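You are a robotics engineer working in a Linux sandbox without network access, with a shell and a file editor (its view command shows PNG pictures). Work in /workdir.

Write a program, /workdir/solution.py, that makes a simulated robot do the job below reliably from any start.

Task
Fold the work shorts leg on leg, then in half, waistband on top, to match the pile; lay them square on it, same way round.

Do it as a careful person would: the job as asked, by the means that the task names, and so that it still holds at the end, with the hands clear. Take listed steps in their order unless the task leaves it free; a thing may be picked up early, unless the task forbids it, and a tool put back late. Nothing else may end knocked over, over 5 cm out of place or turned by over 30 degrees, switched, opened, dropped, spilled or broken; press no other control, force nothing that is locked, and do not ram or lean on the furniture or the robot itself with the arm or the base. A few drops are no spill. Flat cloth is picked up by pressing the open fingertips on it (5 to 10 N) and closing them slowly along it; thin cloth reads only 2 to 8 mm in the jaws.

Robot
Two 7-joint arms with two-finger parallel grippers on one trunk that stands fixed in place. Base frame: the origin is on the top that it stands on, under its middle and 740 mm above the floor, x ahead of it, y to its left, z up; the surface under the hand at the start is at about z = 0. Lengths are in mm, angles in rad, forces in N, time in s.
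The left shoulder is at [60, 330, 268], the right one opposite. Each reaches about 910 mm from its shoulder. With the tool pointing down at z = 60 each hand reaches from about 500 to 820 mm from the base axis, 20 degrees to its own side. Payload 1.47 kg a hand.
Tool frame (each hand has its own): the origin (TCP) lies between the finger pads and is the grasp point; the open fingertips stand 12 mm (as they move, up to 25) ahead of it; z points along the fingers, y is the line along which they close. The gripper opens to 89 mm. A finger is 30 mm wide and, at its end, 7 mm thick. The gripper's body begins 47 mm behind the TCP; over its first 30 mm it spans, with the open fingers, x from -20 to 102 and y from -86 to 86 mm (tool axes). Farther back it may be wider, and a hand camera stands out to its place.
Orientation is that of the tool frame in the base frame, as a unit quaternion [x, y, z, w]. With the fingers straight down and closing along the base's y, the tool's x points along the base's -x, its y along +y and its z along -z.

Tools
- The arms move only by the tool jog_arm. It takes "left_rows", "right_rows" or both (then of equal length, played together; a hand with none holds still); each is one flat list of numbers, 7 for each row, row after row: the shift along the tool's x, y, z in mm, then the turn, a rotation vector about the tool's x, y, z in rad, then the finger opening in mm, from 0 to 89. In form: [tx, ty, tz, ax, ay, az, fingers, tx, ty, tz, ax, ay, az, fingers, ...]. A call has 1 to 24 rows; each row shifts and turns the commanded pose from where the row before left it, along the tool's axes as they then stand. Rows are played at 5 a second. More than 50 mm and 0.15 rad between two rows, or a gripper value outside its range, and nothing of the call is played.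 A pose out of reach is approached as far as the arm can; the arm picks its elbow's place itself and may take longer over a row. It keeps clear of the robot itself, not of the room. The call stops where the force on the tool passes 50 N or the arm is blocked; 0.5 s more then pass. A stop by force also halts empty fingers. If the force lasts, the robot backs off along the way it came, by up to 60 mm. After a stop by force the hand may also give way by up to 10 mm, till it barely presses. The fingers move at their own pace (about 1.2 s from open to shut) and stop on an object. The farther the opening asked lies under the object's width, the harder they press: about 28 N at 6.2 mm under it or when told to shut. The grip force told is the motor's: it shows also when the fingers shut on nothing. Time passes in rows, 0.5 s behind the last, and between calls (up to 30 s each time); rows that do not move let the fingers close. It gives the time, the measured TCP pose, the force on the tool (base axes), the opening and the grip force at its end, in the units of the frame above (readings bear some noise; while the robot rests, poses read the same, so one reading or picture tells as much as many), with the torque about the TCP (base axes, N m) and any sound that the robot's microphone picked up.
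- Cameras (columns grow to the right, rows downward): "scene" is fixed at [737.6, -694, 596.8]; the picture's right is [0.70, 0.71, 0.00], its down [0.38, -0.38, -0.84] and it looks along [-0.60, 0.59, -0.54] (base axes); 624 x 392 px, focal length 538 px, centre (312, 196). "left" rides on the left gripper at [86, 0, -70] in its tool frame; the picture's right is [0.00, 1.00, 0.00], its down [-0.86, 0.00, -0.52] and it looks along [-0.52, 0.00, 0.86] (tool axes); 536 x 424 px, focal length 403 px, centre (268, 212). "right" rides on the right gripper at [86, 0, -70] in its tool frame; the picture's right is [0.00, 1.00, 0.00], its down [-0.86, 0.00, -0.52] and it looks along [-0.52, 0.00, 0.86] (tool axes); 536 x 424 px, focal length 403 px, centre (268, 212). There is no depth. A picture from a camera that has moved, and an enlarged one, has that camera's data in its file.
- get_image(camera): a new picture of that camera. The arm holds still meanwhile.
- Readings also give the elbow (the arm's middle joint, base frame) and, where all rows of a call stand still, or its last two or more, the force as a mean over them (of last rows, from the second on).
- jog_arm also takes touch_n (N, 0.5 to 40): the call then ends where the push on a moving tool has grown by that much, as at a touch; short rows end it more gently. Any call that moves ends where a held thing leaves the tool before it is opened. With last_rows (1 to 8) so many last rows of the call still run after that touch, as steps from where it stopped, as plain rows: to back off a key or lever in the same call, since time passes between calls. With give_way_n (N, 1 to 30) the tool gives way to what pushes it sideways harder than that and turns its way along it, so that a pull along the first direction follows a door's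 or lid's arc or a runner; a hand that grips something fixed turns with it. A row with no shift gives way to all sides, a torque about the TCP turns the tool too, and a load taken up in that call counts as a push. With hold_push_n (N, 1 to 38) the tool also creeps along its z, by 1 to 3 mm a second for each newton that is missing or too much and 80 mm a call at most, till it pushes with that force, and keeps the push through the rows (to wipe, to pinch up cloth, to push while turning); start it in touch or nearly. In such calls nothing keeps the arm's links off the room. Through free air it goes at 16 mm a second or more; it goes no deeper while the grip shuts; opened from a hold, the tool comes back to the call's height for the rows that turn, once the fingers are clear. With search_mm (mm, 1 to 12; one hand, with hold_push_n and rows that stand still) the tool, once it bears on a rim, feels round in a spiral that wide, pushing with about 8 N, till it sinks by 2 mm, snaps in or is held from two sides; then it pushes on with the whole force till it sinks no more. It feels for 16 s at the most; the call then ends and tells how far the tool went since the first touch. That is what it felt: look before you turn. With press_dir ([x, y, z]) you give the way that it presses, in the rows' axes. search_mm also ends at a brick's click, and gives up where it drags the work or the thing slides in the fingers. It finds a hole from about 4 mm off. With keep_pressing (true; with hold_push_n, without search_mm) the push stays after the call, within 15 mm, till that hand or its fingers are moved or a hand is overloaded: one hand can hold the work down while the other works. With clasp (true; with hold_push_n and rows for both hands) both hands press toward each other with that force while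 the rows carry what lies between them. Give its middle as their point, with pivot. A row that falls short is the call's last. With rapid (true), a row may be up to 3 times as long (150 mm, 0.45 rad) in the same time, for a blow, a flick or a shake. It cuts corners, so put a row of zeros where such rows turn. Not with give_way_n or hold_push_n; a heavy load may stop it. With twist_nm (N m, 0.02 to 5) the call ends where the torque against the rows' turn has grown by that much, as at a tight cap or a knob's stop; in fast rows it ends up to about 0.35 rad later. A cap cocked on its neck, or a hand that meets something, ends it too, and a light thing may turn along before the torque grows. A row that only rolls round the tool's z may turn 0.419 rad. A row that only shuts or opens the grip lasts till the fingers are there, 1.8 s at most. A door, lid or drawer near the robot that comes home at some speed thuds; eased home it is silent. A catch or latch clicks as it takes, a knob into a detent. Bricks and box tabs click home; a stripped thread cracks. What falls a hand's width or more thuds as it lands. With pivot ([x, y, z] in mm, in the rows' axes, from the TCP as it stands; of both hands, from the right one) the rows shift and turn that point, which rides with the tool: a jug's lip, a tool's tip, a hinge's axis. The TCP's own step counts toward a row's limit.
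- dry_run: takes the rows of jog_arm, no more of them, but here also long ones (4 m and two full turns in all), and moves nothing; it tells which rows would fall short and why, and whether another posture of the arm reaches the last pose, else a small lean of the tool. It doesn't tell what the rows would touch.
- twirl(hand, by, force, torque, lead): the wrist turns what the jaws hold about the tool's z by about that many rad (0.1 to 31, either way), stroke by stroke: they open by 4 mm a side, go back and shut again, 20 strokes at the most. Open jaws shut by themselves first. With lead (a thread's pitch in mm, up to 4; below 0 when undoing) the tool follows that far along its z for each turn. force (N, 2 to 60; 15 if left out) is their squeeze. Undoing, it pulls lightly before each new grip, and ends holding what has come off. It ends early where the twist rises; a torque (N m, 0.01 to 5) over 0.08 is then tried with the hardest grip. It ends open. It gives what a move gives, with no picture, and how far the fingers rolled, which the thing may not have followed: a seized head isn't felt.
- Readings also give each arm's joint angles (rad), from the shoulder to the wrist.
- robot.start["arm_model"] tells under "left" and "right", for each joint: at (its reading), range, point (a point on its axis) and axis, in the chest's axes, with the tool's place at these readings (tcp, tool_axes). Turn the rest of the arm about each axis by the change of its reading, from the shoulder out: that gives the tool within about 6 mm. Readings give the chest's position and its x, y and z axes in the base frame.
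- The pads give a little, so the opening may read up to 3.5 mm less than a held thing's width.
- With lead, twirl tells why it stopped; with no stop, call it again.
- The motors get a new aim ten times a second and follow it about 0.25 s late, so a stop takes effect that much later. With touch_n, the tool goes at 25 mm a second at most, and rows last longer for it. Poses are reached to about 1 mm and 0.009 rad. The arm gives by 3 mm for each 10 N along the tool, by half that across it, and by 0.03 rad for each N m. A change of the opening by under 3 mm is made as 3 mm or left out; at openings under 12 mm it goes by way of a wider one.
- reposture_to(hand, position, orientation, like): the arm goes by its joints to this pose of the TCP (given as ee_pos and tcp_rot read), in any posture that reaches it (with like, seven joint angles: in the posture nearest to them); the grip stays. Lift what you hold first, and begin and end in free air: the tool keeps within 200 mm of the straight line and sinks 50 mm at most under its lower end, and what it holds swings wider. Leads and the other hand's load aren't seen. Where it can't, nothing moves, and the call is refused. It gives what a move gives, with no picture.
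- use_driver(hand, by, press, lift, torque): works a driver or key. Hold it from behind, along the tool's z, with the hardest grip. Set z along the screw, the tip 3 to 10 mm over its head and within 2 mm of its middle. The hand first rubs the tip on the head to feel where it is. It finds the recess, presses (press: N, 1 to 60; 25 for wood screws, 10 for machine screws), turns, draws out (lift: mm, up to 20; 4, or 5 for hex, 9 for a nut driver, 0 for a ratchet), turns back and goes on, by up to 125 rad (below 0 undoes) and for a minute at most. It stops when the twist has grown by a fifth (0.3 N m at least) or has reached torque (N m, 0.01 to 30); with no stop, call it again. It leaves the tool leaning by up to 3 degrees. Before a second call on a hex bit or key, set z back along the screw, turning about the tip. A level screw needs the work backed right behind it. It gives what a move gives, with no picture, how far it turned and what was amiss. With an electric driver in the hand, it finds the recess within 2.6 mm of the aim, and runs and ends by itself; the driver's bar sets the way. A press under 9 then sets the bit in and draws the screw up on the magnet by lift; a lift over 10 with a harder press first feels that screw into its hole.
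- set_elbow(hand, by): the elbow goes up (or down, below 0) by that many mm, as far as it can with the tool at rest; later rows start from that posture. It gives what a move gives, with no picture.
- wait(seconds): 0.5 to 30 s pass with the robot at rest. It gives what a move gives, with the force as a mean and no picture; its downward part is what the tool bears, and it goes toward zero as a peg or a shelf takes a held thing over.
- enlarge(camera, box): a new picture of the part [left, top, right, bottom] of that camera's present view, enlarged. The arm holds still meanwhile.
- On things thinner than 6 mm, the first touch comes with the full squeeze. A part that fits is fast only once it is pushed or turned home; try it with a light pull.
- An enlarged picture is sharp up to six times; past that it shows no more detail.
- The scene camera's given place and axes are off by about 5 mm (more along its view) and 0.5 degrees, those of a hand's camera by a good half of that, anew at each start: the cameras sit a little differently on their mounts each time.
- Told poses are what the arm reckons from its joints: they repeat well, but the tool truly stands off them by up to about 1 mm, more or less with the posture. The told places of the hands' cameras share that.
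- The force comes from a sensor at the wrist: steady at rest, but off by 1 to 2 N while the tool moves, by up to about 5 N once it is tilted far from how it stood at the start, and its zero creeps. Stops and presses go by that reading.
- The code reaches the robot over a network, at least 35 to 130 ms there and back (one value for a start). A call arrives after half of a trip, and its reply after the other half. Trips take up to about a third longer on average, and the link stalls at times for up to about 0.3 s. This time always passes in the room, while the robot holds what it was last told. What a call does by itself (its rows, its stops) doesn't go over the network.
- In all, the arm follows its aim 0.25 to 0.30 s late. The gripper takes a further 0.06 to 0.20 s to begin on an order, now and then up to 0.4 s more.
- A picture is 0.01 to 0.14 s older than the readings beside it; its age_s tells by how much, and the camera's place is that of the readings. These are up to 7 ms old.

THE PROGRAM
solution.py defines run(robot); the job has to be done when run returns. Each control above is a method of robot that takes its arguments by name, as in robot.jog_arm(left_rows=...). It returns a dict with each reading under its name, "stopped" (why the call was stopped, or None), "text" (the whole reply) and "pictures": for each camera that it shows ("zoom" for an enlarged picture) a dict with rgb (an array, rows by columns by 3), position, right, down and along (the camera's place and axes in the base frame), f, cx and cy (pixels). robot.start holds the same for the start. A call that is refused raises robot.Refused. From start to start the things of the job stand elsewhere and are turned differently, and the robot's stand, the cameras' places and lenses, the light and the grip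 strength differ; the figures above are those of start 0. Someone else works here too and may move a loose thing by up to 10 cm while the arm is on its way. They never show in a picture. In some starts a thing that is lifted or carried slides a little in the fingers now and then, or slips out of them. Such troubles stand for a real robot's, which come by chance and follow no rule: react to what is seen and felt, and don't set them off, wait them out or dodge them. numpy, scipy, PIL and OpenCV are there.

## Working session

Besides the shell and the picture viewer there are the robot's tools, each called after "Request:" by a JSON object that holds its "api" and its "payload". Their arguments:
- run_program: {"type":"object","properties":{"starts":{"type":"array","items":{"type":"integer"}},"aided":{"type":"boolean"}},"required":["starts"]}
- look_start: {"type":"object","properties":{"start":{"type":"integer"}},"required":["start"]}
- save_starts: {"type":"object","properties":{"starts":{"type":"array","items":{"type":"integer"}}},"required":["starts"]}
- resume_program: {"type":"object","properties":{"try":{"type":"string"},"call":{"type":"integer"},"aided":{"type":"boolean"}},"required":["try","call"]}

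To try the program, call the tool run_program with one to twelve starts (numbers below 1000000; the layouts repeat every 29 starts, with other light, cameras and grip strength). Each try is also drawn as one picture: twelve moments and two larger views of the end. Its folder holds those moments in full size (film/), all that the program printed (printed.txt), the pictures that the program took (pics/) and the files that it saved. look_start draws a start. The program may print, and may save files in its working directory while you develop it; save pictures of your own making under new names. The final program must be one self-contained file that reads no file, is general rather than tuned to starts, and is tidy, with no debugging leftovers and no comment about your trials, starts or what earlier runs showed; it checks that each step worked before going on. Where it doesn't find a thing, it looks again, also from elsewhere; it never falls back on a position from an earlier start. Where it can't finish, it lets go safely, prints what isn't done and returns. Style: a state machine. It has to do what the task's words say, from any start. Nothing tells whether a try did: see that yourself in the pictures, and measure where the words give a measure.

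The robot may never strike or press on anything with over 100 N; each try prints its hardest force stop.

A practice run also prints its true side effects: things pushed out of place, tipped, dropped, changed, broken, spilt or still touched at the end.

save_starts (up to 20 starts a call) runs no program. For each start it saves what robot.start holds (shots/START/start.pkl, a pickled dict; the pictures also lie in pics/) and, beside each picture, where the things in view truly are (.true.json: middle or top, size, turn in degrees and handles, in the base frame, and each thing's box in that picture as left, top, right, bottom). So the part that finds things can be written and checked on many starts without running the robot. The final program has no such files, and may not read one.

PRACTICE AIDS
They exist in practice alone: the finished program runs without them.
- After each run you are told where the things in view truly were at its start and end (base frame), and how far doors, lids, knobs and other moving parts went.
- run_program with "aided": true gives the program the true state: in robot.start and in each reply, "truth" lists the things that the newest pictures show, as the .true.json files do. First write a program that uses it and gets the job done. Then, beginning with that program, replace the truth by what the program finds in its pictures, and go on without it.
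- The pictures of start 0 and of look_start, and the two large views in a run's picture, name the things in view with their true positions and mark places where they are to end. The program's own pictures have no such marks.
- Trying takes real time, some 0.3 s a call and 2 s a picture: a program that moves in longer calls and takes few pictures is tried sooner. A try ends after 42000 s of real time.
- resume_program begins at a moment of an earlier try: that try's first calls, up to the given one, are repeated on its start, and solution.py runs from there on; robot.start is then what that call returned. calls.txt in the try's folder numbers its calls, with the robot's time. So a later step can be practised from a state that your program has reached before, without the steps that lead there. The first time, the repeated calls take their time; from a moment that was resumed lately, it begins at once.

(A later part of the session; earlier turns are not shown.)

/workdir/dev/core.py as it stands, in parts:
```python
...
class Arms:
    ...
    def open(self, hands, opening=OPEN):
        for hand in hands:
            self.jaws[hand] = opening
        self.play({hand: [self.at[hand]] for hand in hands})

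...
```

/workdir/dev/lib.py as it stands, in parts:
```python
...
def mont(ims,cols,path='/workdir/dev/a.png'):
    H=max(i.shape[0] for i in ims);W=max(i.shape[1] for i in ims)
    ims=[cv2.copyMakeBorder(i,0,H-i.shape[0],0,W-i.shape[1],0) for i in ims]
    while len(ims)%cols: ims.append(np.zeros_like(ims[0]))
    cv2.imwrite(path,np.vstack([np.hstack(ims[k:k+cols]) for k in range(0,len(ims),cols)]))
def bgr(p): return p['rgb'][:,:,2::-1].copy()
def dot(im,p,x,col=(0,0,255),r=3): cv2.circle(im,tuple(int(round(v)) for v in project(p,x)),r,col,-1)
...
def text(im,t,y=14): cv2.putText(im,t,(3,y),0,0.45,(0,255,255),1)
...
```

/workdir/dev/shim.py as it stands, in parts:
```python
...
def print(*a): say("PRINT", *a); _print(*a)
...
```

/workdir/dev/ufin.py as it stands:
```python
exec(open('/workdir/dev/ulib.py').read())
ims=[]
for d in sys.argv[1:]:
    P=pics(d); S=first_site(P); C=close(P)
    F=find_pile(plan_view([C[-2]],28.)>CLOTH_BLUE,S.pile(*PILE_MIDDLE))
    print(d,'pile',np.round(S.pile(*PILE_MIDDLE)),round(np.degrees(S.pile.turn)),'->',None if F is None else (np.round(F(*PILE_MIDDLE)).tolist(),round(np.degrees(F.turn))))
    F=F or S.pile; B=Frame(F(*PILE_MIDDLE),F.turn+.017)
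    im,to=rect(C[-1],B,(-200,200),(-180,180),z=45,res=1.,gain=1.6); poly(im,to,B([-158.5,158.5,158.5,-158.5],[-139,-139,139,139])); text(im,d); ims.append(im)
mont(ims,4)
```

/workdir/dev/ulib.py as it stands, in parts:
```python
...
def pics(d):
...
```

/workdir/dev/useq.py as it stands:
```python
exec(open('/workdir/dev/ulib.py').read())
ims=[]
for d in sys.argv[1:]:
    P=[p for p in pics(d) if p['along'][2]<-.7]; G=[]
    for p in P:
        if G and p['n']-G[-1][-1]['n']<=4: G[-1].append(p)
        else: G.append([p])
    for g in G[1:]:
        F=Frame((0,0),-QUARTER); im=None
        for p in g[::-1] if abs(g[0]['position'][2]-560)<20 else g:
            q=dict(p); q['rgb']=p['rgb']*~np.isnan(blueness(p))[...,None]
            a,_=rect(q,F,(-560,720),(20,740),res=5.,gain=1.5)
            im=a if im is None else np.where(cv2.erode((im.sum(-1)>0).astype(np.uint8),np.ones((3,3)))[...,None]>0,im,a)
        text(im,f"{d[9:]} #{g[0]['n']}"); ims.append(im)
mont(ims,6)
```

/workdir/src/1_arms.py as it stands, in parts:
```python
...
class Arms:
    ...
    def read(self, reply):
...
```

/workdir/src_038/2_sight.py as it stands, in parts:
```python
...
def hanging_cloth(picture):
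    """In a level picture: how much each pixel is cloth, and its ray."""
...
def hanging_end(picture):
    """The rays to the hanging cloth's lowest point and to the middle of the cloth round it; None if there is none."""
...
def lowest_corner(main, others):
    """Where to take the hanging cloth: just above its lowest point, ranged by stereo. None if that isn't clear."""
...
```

View /workdir/dev/a.png

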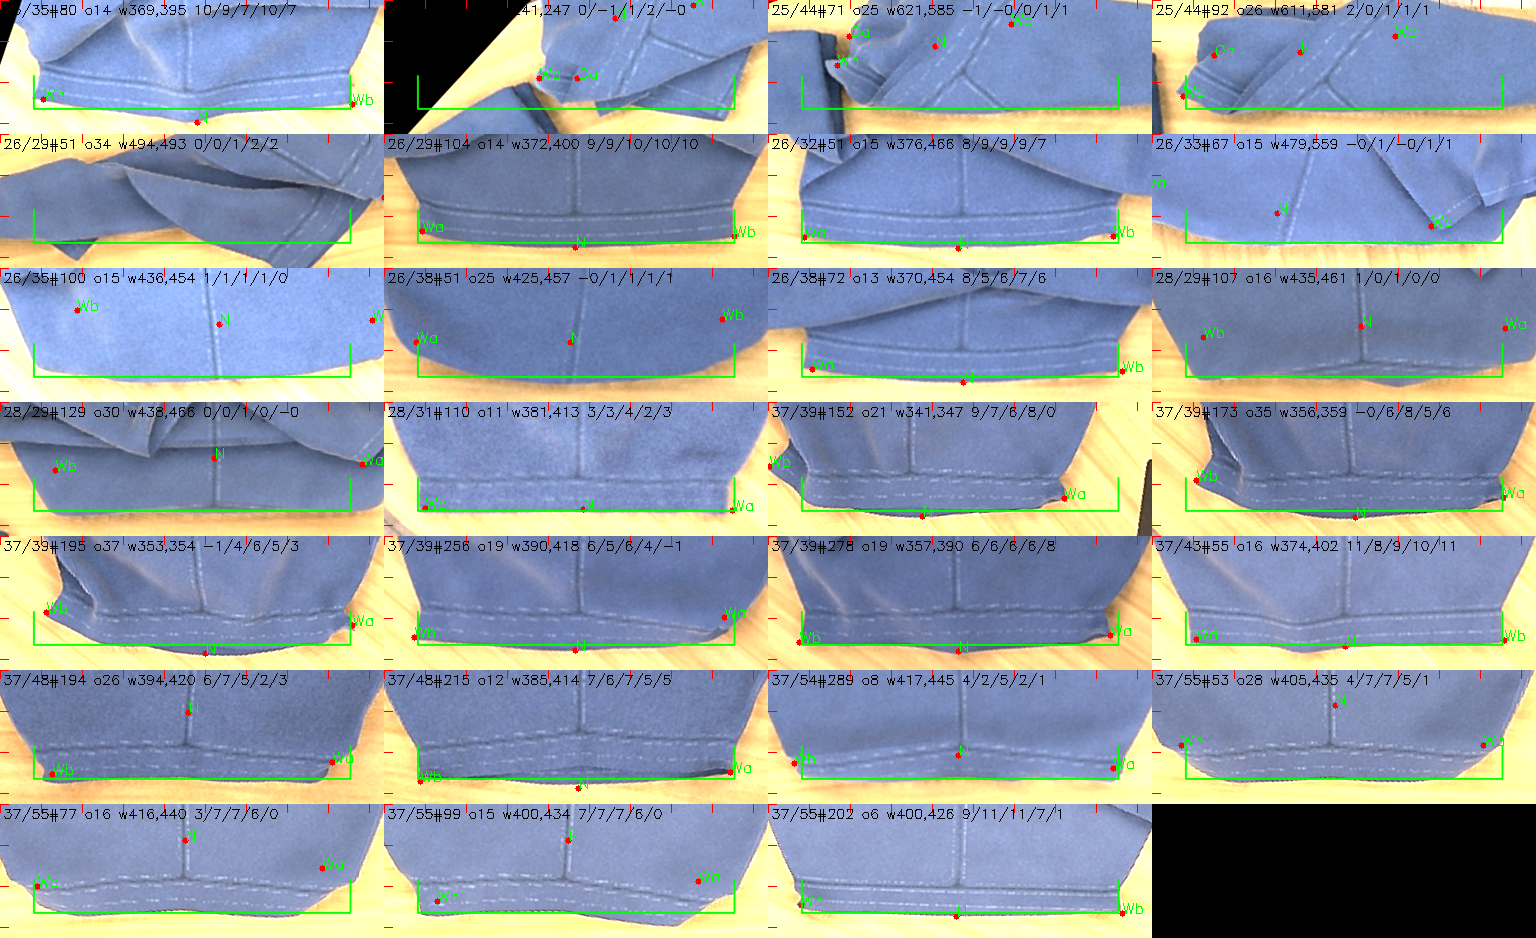

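```bash
cd /workdir; python3 dev/useq.py 038_start{316,290,315,308,306}
```

```text
(no output)
```

View /workdir/dev/a.png

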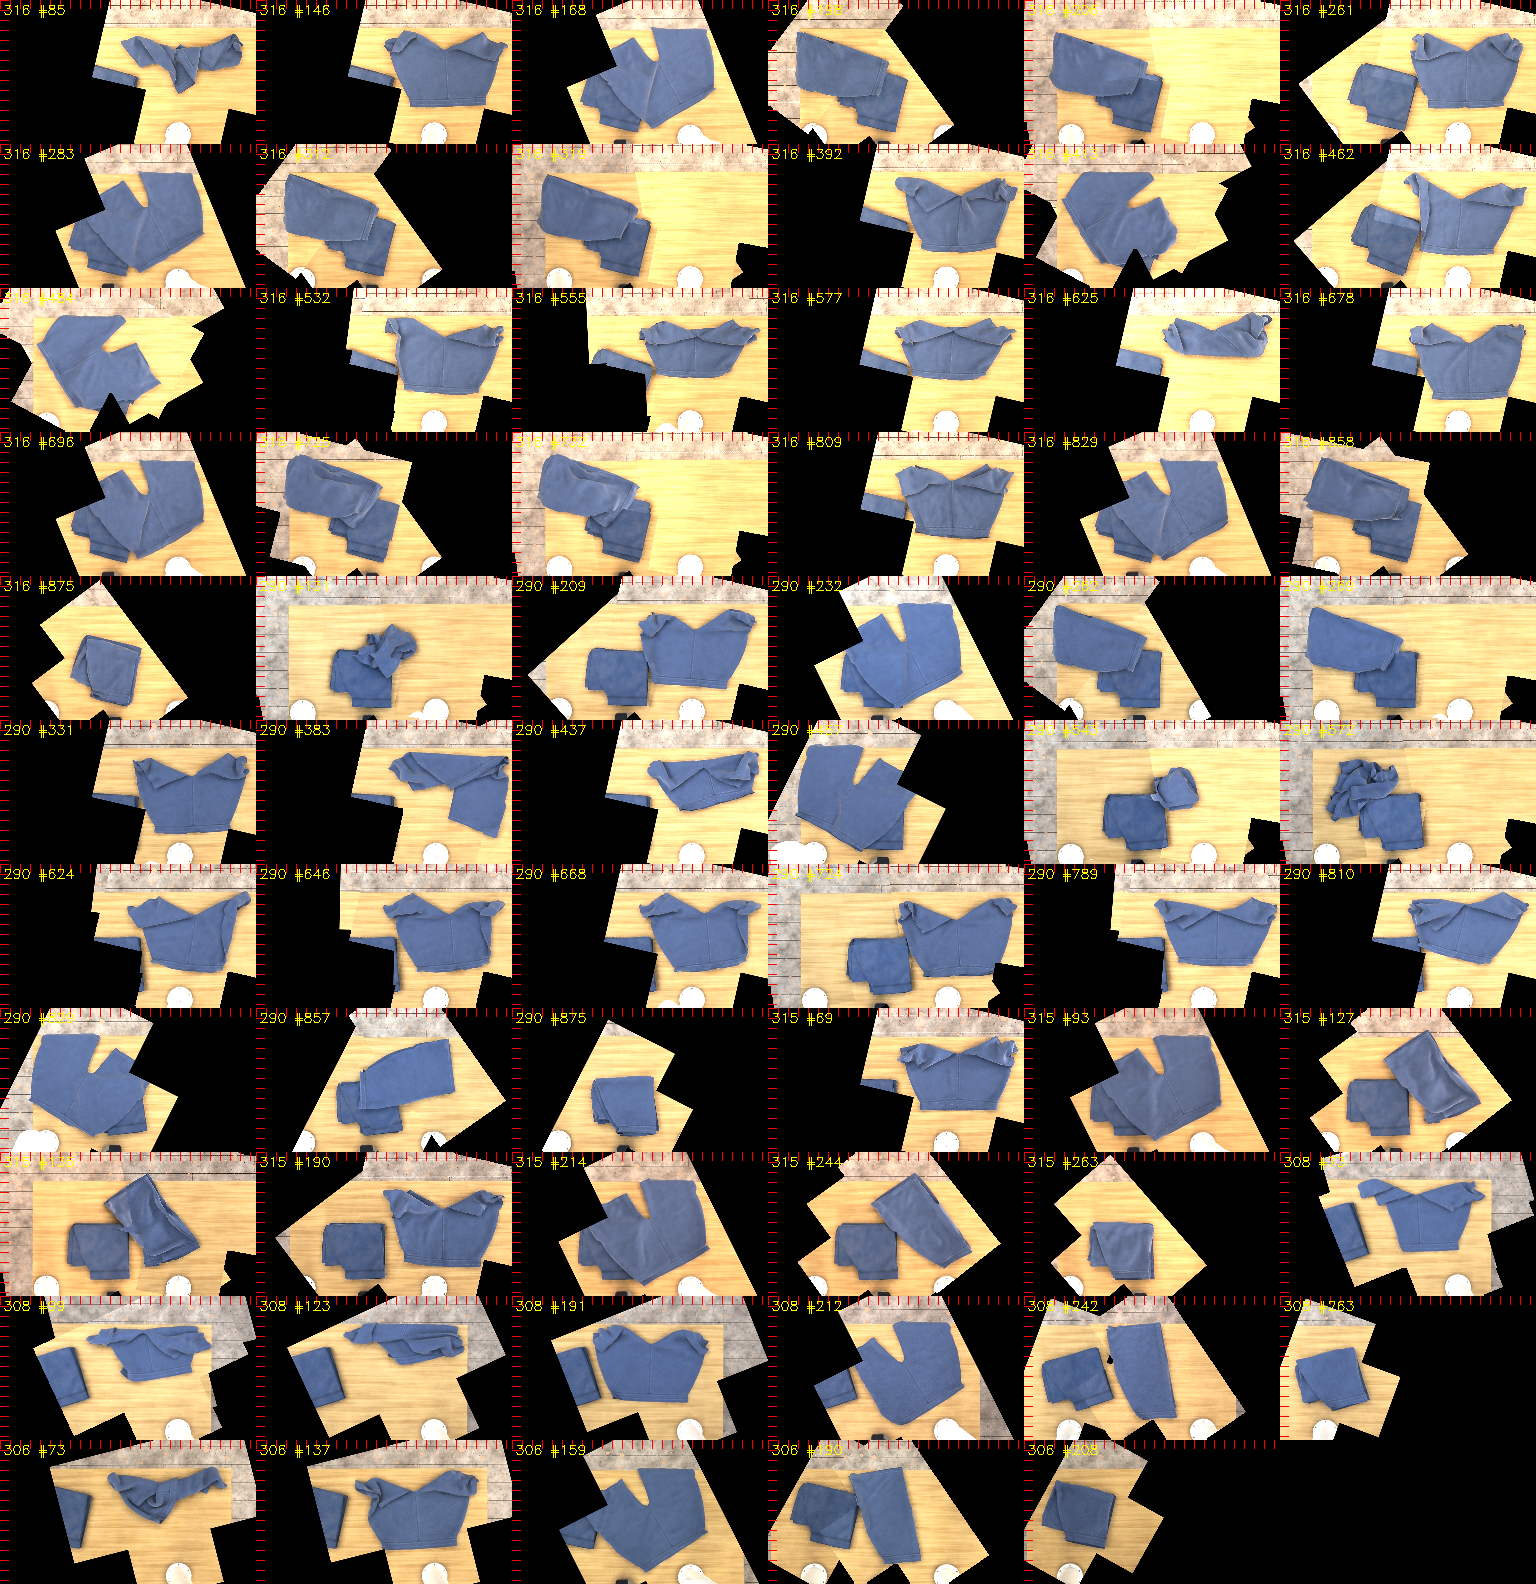

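```bash
cd /workdir && grep -v "s \(jog_arm\|get_image\|wait\)$" runs/038_start290/calls.txt | head -20 | cut -c1-150; cat runs/038_start290/printed.txt | tail -4; ls runs/038_start290/film; cat > dev/t1.py <<'E'
exec(open('/workdir/dev/ulib.py').read())
P=pics('038_start290'); V=[p for p in P if p['along'][2]>-.7]; print([p['n'] for p in V][:40], [round(p['tint'],2) for p in P[:4]])
ims=[]
for p in V[:4]+V[8:10]:
    im=bgr(p); e=hanging_end(p); sh=np.nan_to_num(hanging_cloth(p)[0])
    cv2.drawContours(im,cv2.findContours((sh>.5).astype(np.uint8),cv2.RETR_LIST,cv2.CHAIN_APPROX_NONE)[0],-1,(0,255,0),1)
    if e: dot(im,p,p['position']+400*e[0])
    text(im,f"{p['n']} {p['cam']} {np.round(p['position'])}"); ims.append(im)
mont(ims,3)
E
python3 dev/t1.py
```

```text
309 651.1 s reposture_to
335 714.1 s reposture_to
386 832.0 s reposture_to
514 1112.2 s reposture_to
516 1118.0 s reposture_to
587 1287.7 s reposture_to
608 1345.9 s reposture_to
631 1406.2 s reposture_to
660 1470.7 s reposture_to
725 1609.0 s reposture_to
796 1788.3 s reposture_to
hang: the cloth left the left hand
lay_by_hems: it found no way there; nothing moved
hang: the cloth left the left hand
Done: the shorts lie folded on the pile.
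00_0s.png
01_66s.png
02_104s.png
03_168s.png
04_273s.png
05_448s.png
06_618s.png
07_858s.png
08_1070s.png
09_1320s.png
10_1544s.png
11_1833s.png
[18, 20, 23, 36, 38, 41, 55, 58, 60, 62, 64, 66, 69, 71, 79, 81, 83, 85, 87, 90, 92, 94, 101, 104, 106, 108, 110, 112, 114, 117, 144, 147, 149, 151, 163, 165, 167, 169, 171, 173] [0.56, 0.47, 0.57, 0.57]
```

View /workdir/dev/a.png

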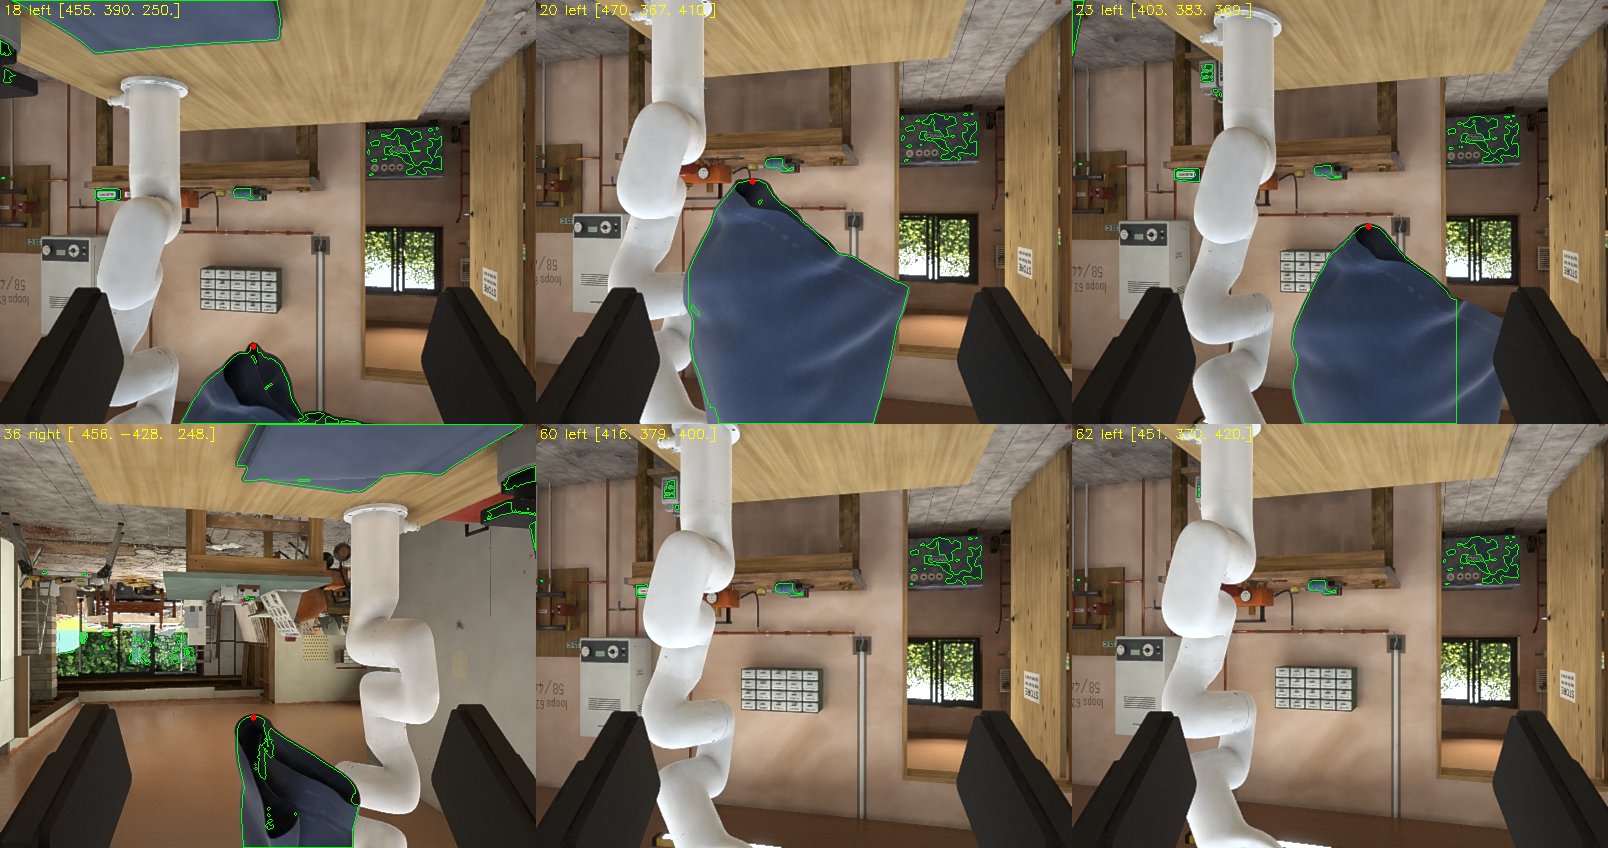

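```bash
cd /workdir && cat > dev/t1.py <<'E'
exec(open('/workdir/dev/ulib.py').read())
P=pics('038_start290'); V=[p for p in P if p['along'][2]>-.7]
ims=[]
for p in V:
    if p['n'] in (38,41,83,106) or 457<p['n']<543 and p['n']%3==0 or 144<=p['n']<=175 and p['n']%3==0:
        im=bgr(p); e=hanging_end(p)
        if e: dot(im,p,p['position']+400*e[0],r=6)
        im=cv2.resize(im,None,fx=.5,fy=.5,interpolation=cv2.INTER_AREA)[::-1,::-1].copy()
        text(im,f"{p['n']} {p['cam']} z{p['position'][2]:.0f}"); ims.append(im)
print(lowest_corner(V[5],V[3:5]),lowest_corner(V[2],V[:2]))
for f in ('01_66s','02_104s','03_168s','07_858s','08_1070s'): ims.append(cv2.resize(cv2.imread(f'/workdir/runs/038_start290/film/{f}.png'),(268,168),interpolation=cv2.INTER_AREA))
mont(ims,6)
E
python3 dev/t1.py; sed -n 286,312p runs/038_start290/calls.txt | tr '\n' ';' | sed 's/ s jog_arm//g'; ls runs/038_start290/pics | grep png | awk -F_ '$1>300&&$1<390' | tr '\n' ' '
```

```text
[343.86711878  64.57266551 377.14124045] [347.85501385  37.22828653 409.17853275]
286 581.5;287 587.0;288 587.0 s get_image;289 593.6;290 595.8;291 598.0;292 608.4;293 614.0;294 615.0 s wait;295 616.5;296 617.6;297 618.4;298 622.6;299 623.8 s wait;300 629.2;301 631.2;302 632.7;303 633.9 s wait;304 636.3;305 641.7;306 644.4;307 646.2;308 647.4;309 651.1 s reposture_to;310 652.0;311 657.4;312 659.3;301_left.png 303_left.png 305_left.png 307_left.png 309_left.png 311_left.png 331_right.png 359_left.png 361_left.png 363_left.png 383_right.png 385_right.png 
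```

View /workdir/dev/a.png

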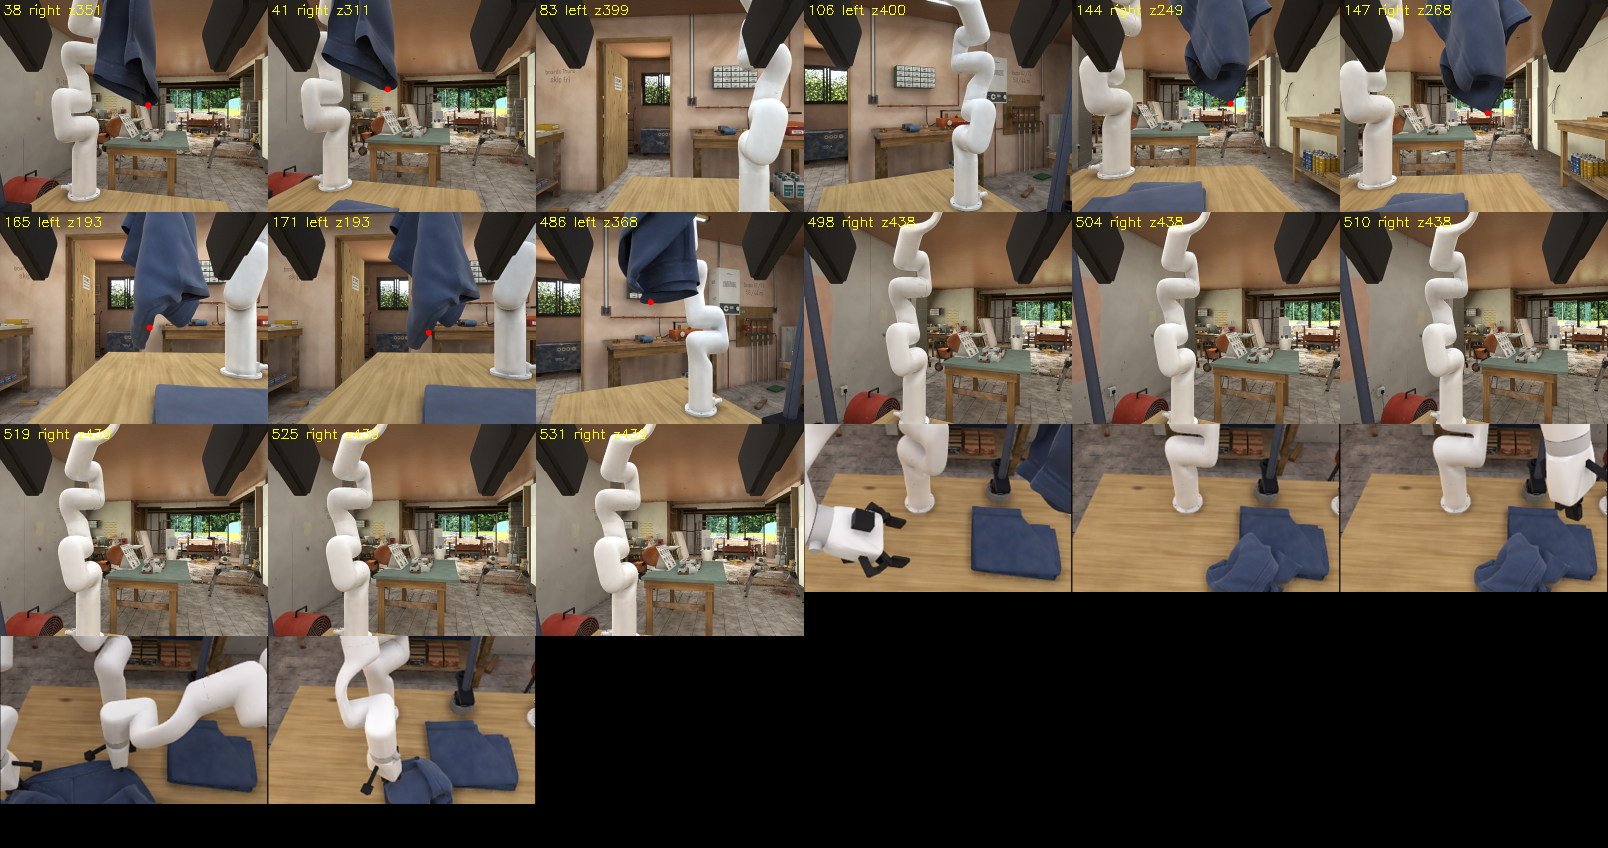

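```bash
cd /workdir && ls && wc -l src/* && cat src/1_arms.py
```

```text
dev
pics
runs
shots
solution.py
src
src_037
src_038
start0
  295 src/1_arms.py
  299 src/2_sight.py
  185 src/3_plan.py
  484 src/4_job.py
 1263 total
"""Folds the work shorts leg on leg, then in half, and lays them square on the pile.

Every step looks from above, pinches the cloth, lets it hang and draws it down flat.
Lengths are in mm and angles in rad, in the base frame.
"""
from collections import Counter
from contextlib import suppress

import cv2
import numpy as np
from scipy import ndimage
from scipy.spatial.transform import Rotation

HANDS = ("left", "right")
SIDE = {"left": 1.0, "right": -1.0}
SHOULDER = {"left": np.array([60.0, 330.0, 268.0]), "right": np.array([60.0, -330.0, 268.0])}
UPPER_ARM, FOREARM, HAND_LENGTH, WRIST_OFFSET = 298.0, 351.0, 246.0, 76.0
CAMERA_AT = np.array([86.0, 0.0, -70.0])
CAMERA_TILT = 0.544
OPEN = 89.0
SWING_ROWS = 6                   # speeding up over one swing of the hanging cloth leaves it still
QUARTER = np.pi / 2
LEANS = np.stack(np.meshgrid(*[np.arange(-1.4, 1.41, 0.04)] * 2), -1).reshape(-1, 2)
LEANS = LEANS[np.hypot(*LEANS.T) < 1.41]


class Setback(Exception):
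    """A step did not work; the job goes on from the state that the shorts are in."""


def unit(angle):
    return np.stack([np.cos(angle), np.sin(angle)], -1)


def angle_of(v):
    return np.arctan2(v[..., 1], v[..., 0])


def wrap(angle, period=2 * np.pi):
    return (angle + period / 2) % period - period / 2


def norm(v):
    return np.linalg.norm(v, axis=-1)


def lack(value, least):
    return np.maximum(least - value, 0.0)


def raised(points, z):
    points = np.asarray(points, float)[..., :2]
    return np.concatenate([points, np.broadcast_to(z, points.shape[:-1])[..., None]], -1)


def other(hand):
    return HANDS[1 - HANDS.index(hand)]


# ---------------------------------------------------------------- poses

def pose(point, head, lean=(0.0, 0.0)):
    """A hand's pose: TCP, bearing of the camera's side, and lean of the fingers from plumb."""
    return np.array([*point, head, *lean], float)


def axes_of(p):
    lean = Rotation.from_rotvec([p[5], -p[4], 0.0])
    return (lean * Rotation.from_rotvec([0.0, 0.0, p[3]])).as_matrix() @ np.diag([1.0, -1.0, -1.0])


def bearing(hand, point):
    return angle_of(np.asarray(point)[..., :2] - SHOULDER[hand][:2])


def radius(hand, point):
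    return norm(np.asarray(point)[..., :2] - SHOULDER[hand][:2])


def wrist(hand, point, lean):
    """The back of the hand and the forearm's end, from the shoulder."""
    size = norm(lean)
    fingers = raised(lean * np.sinc(size / np.pi)[..., None], -np.cos(size))
    back = point - SHOULDER[hand] - HAND_LENGTH * fingers
    aside = back - np.sum(back * fingers, -1, keepdims=True) * fingers
    return back, back - WRIST_OFFSET * aside / (norm(aside)[..., None] + 1e-6)


def stretch(hand, point, lean):
    return norm(wrist(hand, point, lean)[1])


def skeleton(hand, point, lean):
    """Points along the arm, with its elbow up."""
    back, end = wrist(hand, point, lean)
    far = np.clip(norm(end), 100.0, UPPER_ARM + FOREARM - 1.0)
    rise = np.arctan2(end[..., 2], norm(end[..., :2]))
    rise = rise + np.arccos((far ** 2 + UPPER_ARM ** 2 - FOREARM ** 2) / (2 * far * UPPER_ARM))
    elbow = UPPER_ARM * raised(unit(angle_of(end)) * np.cos(rise)[..., None], np.sin(rise))
    joints = [0 * end, elbow, end, back, point - SHOULDER[hand]]
    parts = [a + (b - a) * s for a, b, n in zip(joints, joints[1:], (4, 6, 1, 4)) for s in np.arange(1, n + 1) / n]
    return np.stack(parts, -2) + SHOULDER[hand]


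def clearance(left, right, leans=(np.zeros(2), np.zeros(2))):
    """The least distance between the two arms' middle lines."""
    a, b = skeleton("left", left, leans[0]), skeleton("right", right, leans[1])
    return norm(a[..., :, None, :] - b[..., None, :, :]).min((-1, -2))


def carrying(hand, point, head, wish=(0.0, 0.0)):
    """The pose at point whose lean is nearest to wish among those that keep the arm bent and the hand off the robot."""
    leans, point = np.vstack([wish, LEANS]), np.asarray(point, float)
    back, end = wrist(hand, point, leans)
    body = np.linspace(point, back + SHOULDER[hand], 4)[1:]
    near = (lack(norm(body - SHOULDER[hand]), 172.0)
            + lack(norm(body - SHOULDER[other(hand)]), 220.0 if point[2] > 70.0 else 180.0))
    cost = norm(leans - wish) + 0.03 * (lack(626.0, norm(end)) + lack(norm(end), 165.0)) + 0.08 * near.max(0)
    return pose(point, head, leans[np.argmin(cost)])


def looking(hand, target, height):
    """The pose whose camera looks down on target from that height."""
    head, far = bearing(hand, target), radius(hand, target)
    for out in np.arange(max(far, 300.0), 240.0, -15.0):
        p = pose((0, 0, 0), head, unit(head) * (CAMERA_TILT + np.arctan2(max(far - out, 0.0), height)))
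        p[:3] = raised(SHOULDER[hand][:2] + unit(head) * out, height) - axes_of(p) @ CAMERA_AT
        if stretch(hand, p[:3], p[4:]) < 610.0:
            break
    return p


def facing(hand, point, back, swing=0.0):
    """The pose whose camera, under the fingers, looks level at point from the hand's own side."""
    course = -SIDE[hand] * (1.8 + swing)
    p = pose((0, 0, 0), course + SIDE[hand] * np.pi, unit(course) * (QUARTER - CAMERA_TILT))
    p[:3] = point - raised(unit(course) * back, 0.0) - axes_of(p) @ CAMERA_AT
    return p


def parked(hand):
    return pose((250.0, SIDE[hand] * 610.0, 330.0), SIDE[hand] * 0.7)


def moved(p, shift):
    return p + np.append(shift, np.zeros(3))


def arc(hand, start, goal):
    """Poses from start to goal, swinging round the hand's shoulder."""
    way = np.linspace(start, goal, 7)
    swing = np.linspace(bearing(hand, start), bearing(hand, goal), 7)
    out = np.linspace(radius(hand, start), radius(hand, goal), 7)
    way[:, :2] = SHOULDER[hand][:2] + out[:, None] * unit(swing)
    way[1:-1] = [carrying(hand, p[:3], p[3], p[4:]) for p in way[1:-1]]
    return way


# ---------------------------------------------------------------- arms

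class Arms:
    """Moves the hands through poses, and minds what they hold."""

    def __init__(self, robot):
        self.robot = robot
        self.at, self.jaws, self.holding = {}, {}, set()
        for hand in HANDS:
            roll = SIDE[hand] * robot.start[hand + "_joint angles"][6]
            self.at[hand] = pose((0, 0, 0), bearing(hand, robot.start[hand + "_ee_pos"]) + roll)
            self.jaws[hand] = OPEN
        self.read(robot.start)

    def read(self, reply):
        self.reply = reply
        for hand in HANDS:
            axes = Rotation.from_quat(reply[hand + "_tcp_rot"]).as_matrix()
            lean = unit(angle_of(axes[:, 2])) * np.arctan2(norm(axes[:2, 2]), -axes[2, 2])
            plumb = Rotation.from_rotvec([lean[1], -lean[0], 0.0]).as_matrix().T @ axes
            head = self.at[hand][3]
            self.at[hand] = pose(reply[hand + "_ee_pos"], head + wrap(angle_of(plumb[:, 0]) - head), lean)
        lost = {hand for hand in self.holding if reply[hand + "_width"] < 0.4}
        if lost:
            self.holding -= lost
            raise Setback("the cloth left the %s hand" % " and the ".join(sorted(lost)))

    @staticmethod
    def rows(start, poses, jaws):
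        rows = []
        for p, opening in zip(poses, jaws):
            back = axes_of(start).T
            rows += [*back @ (p[:3] - start[:3]), *Rotation.from_matrix(back @ axes_of(p)).as_rotvec(), opening]
            start = p
        return [round(float(v), 5) for v in rows]

    def steps(self, ways, step):
        """Cuts ways, whose k-th poses are passed together, into rows."""
        tracks = {hand: np.vstack([self.at[hand], way]) for hand, way in ways.items()}
        legs = [np.diff(track, axis=0) for track in tracks.values()]
        cost = np.max([np.maximum(norm(d[:, :3]) / step, (abs(d[:, 3]) + norm(d[:, 4:])) / 0.145) for d in legs], 0)
        clock = np.append(0.0, np.cumsum(cost + 1e-6))
        speeds = np.ones(int(np.ceil(clock[-1])))
        if self.holding and len(speeds) > 3 and step > 20.0:
            speeds = np.convolve(speeds, np.ones(SWING_ROWS))
        ticks = clock[-1] * np.cumsum(speeds) / speeds.sum()
        return {hand: np.stack([np.interp(ticks, clock, c) for c in track.T], 1) for hand, track in tracks.items()}

    def play(self, paths, jaws=None, **options):
        """Plays the rows; tells whether all of them ran."""
        for first in range(0, len(next(iter(paths.values()))), 24):
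            rows = {}
            for hand, path in paths.items():
                part = path[first:first + 24]
                start = path[first - 1] if first else self.at[hand]
                rows[hand + "_rows"] = self.rows(start, part, jaws[hand] if jaws else [self.jaws[hand]] * len(part))
            heads = {hand: self.at[hand][3] for hand in paths}
            reply = self.robot.jog_arm(**rows, **options)
            ran = not reply["stopped"] and "out of reach" not in reply["text"]
            for hand, path in paths.items():
                goal = path[first:first + 24][-1][3]
                self.at[hand][3] = goal if ran else (goal + heads[hand]) / 2
            self.read(reply)
            if not ran:
                return False
        return True

    def go(self, ways, step=47.0, **options):
        return self.play(self.steps(ways, step), **options)

    def must(self, ways, step=47.0):
        """Goes the whole way, passing over rows that fall only a little short."""
        for _ in range(4):
            paths = self.steps(ways, step)
            if self.play(paths):
                return
            off = np.max([norm(path[:, :3] - self.at[hand][:3]) for hand, path in paths.items()], 0)
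            onward = np.argmin(off)
            # Cloth that only lay against the fingers also stops a call as it leaves them.
            if "left the tool" not in (self.reply["stopped"] or ""):
                if off[-1] < 25.0:
                    return
                if off.min() > 30.0 or self.reply["stopped"]:
                    break
                onward = min(onward + 2, len(off) - 1)
            ways = {hand: path[onward:] for hand, path in paths.items()}
        raise Setback("a hand did not get to its place")

    def travel(self, goals):
        """Takes the hands to their goals: together, or in turn where they would meet."""
        for hand in set(goals) - self.holding:
            self.unwind(hand)
        ways = {hand: arc(hand, self.at[hand], goals.get(hand, self.at[hand])) for hand in HANDS}
        plans = [ways] + [{hand: np.pad(way, ((0, 6) if hand == first else (6, 0), (0, 0)), "edge")
                           for hand, way in ways.items()} for first in HANDS]

        def room(plan):
            left, right = plan["left"][1:-1], plan["right"][1:-1]
            return min(clearance(left[:, :3], right[:, :3], (left[:, 4:], right[:, 4:])).min(), 215.0)

        plan = max(plans, key=room)
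        self.must({hand: plan[hand] for hand in goals})

    def unwind(self, hand):
        """Parks a free hand by its joints if its shoulder has twisted far round."""
        joints = self.reply[hand + "_joint angles"]
        if abs(joints[0] + SIDE[hand] * bearing(hand, self.at[hand])) > 1.4 and self.at[hand][2] > 110.0:
            p = parked(hand)
            like = [-SIDE[hand] * bearing(hand, p), -0.4, 0.0, 2.1, 0.0, 1.4, SIDE[hand] * (p[3] - bearing(hand, p))]
            reply = self.robot.reposture_to(hand=hand, position=p[:3].tolist(), like=[float(v) for v in like],
                                            orientation=Rotation.from_matrix(axes_of(p)).as_quat().tolist())
            self.at[hand] = p
            self.read(reply)

    def wait(self, seconds):
        self.read(self.robot.wait(seconds=seconds))

    def set_jaws(self, hands, opening):
        self.holding -= set(hands)
        self.jaws.update({hand: opening for hand in hands})
        self.play({hand: [self.at[hand]] for hand in hands})

    def confirm_hold(self, hands):
        self.jaws.update({hand: 0.0 for hand in hands})
        self.holding |= set(hands)
        self.read(self.reply)

    def confirm_layers(self, least):
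        if min(self.reply[hand + "_width"] for hand in HANDS) < least:
            raise Setback("a layer of the cloth is not in the jaws")

    def span(self):
        return self.at["left"][:3] - self.at["right"][:3]

    def tension(self):
        pull = np.subtract(self.reply["right_wrist_force"], self.reply["left_wrist_force"])
        return pull @ self.span() / norm(self.span()) / 2
```

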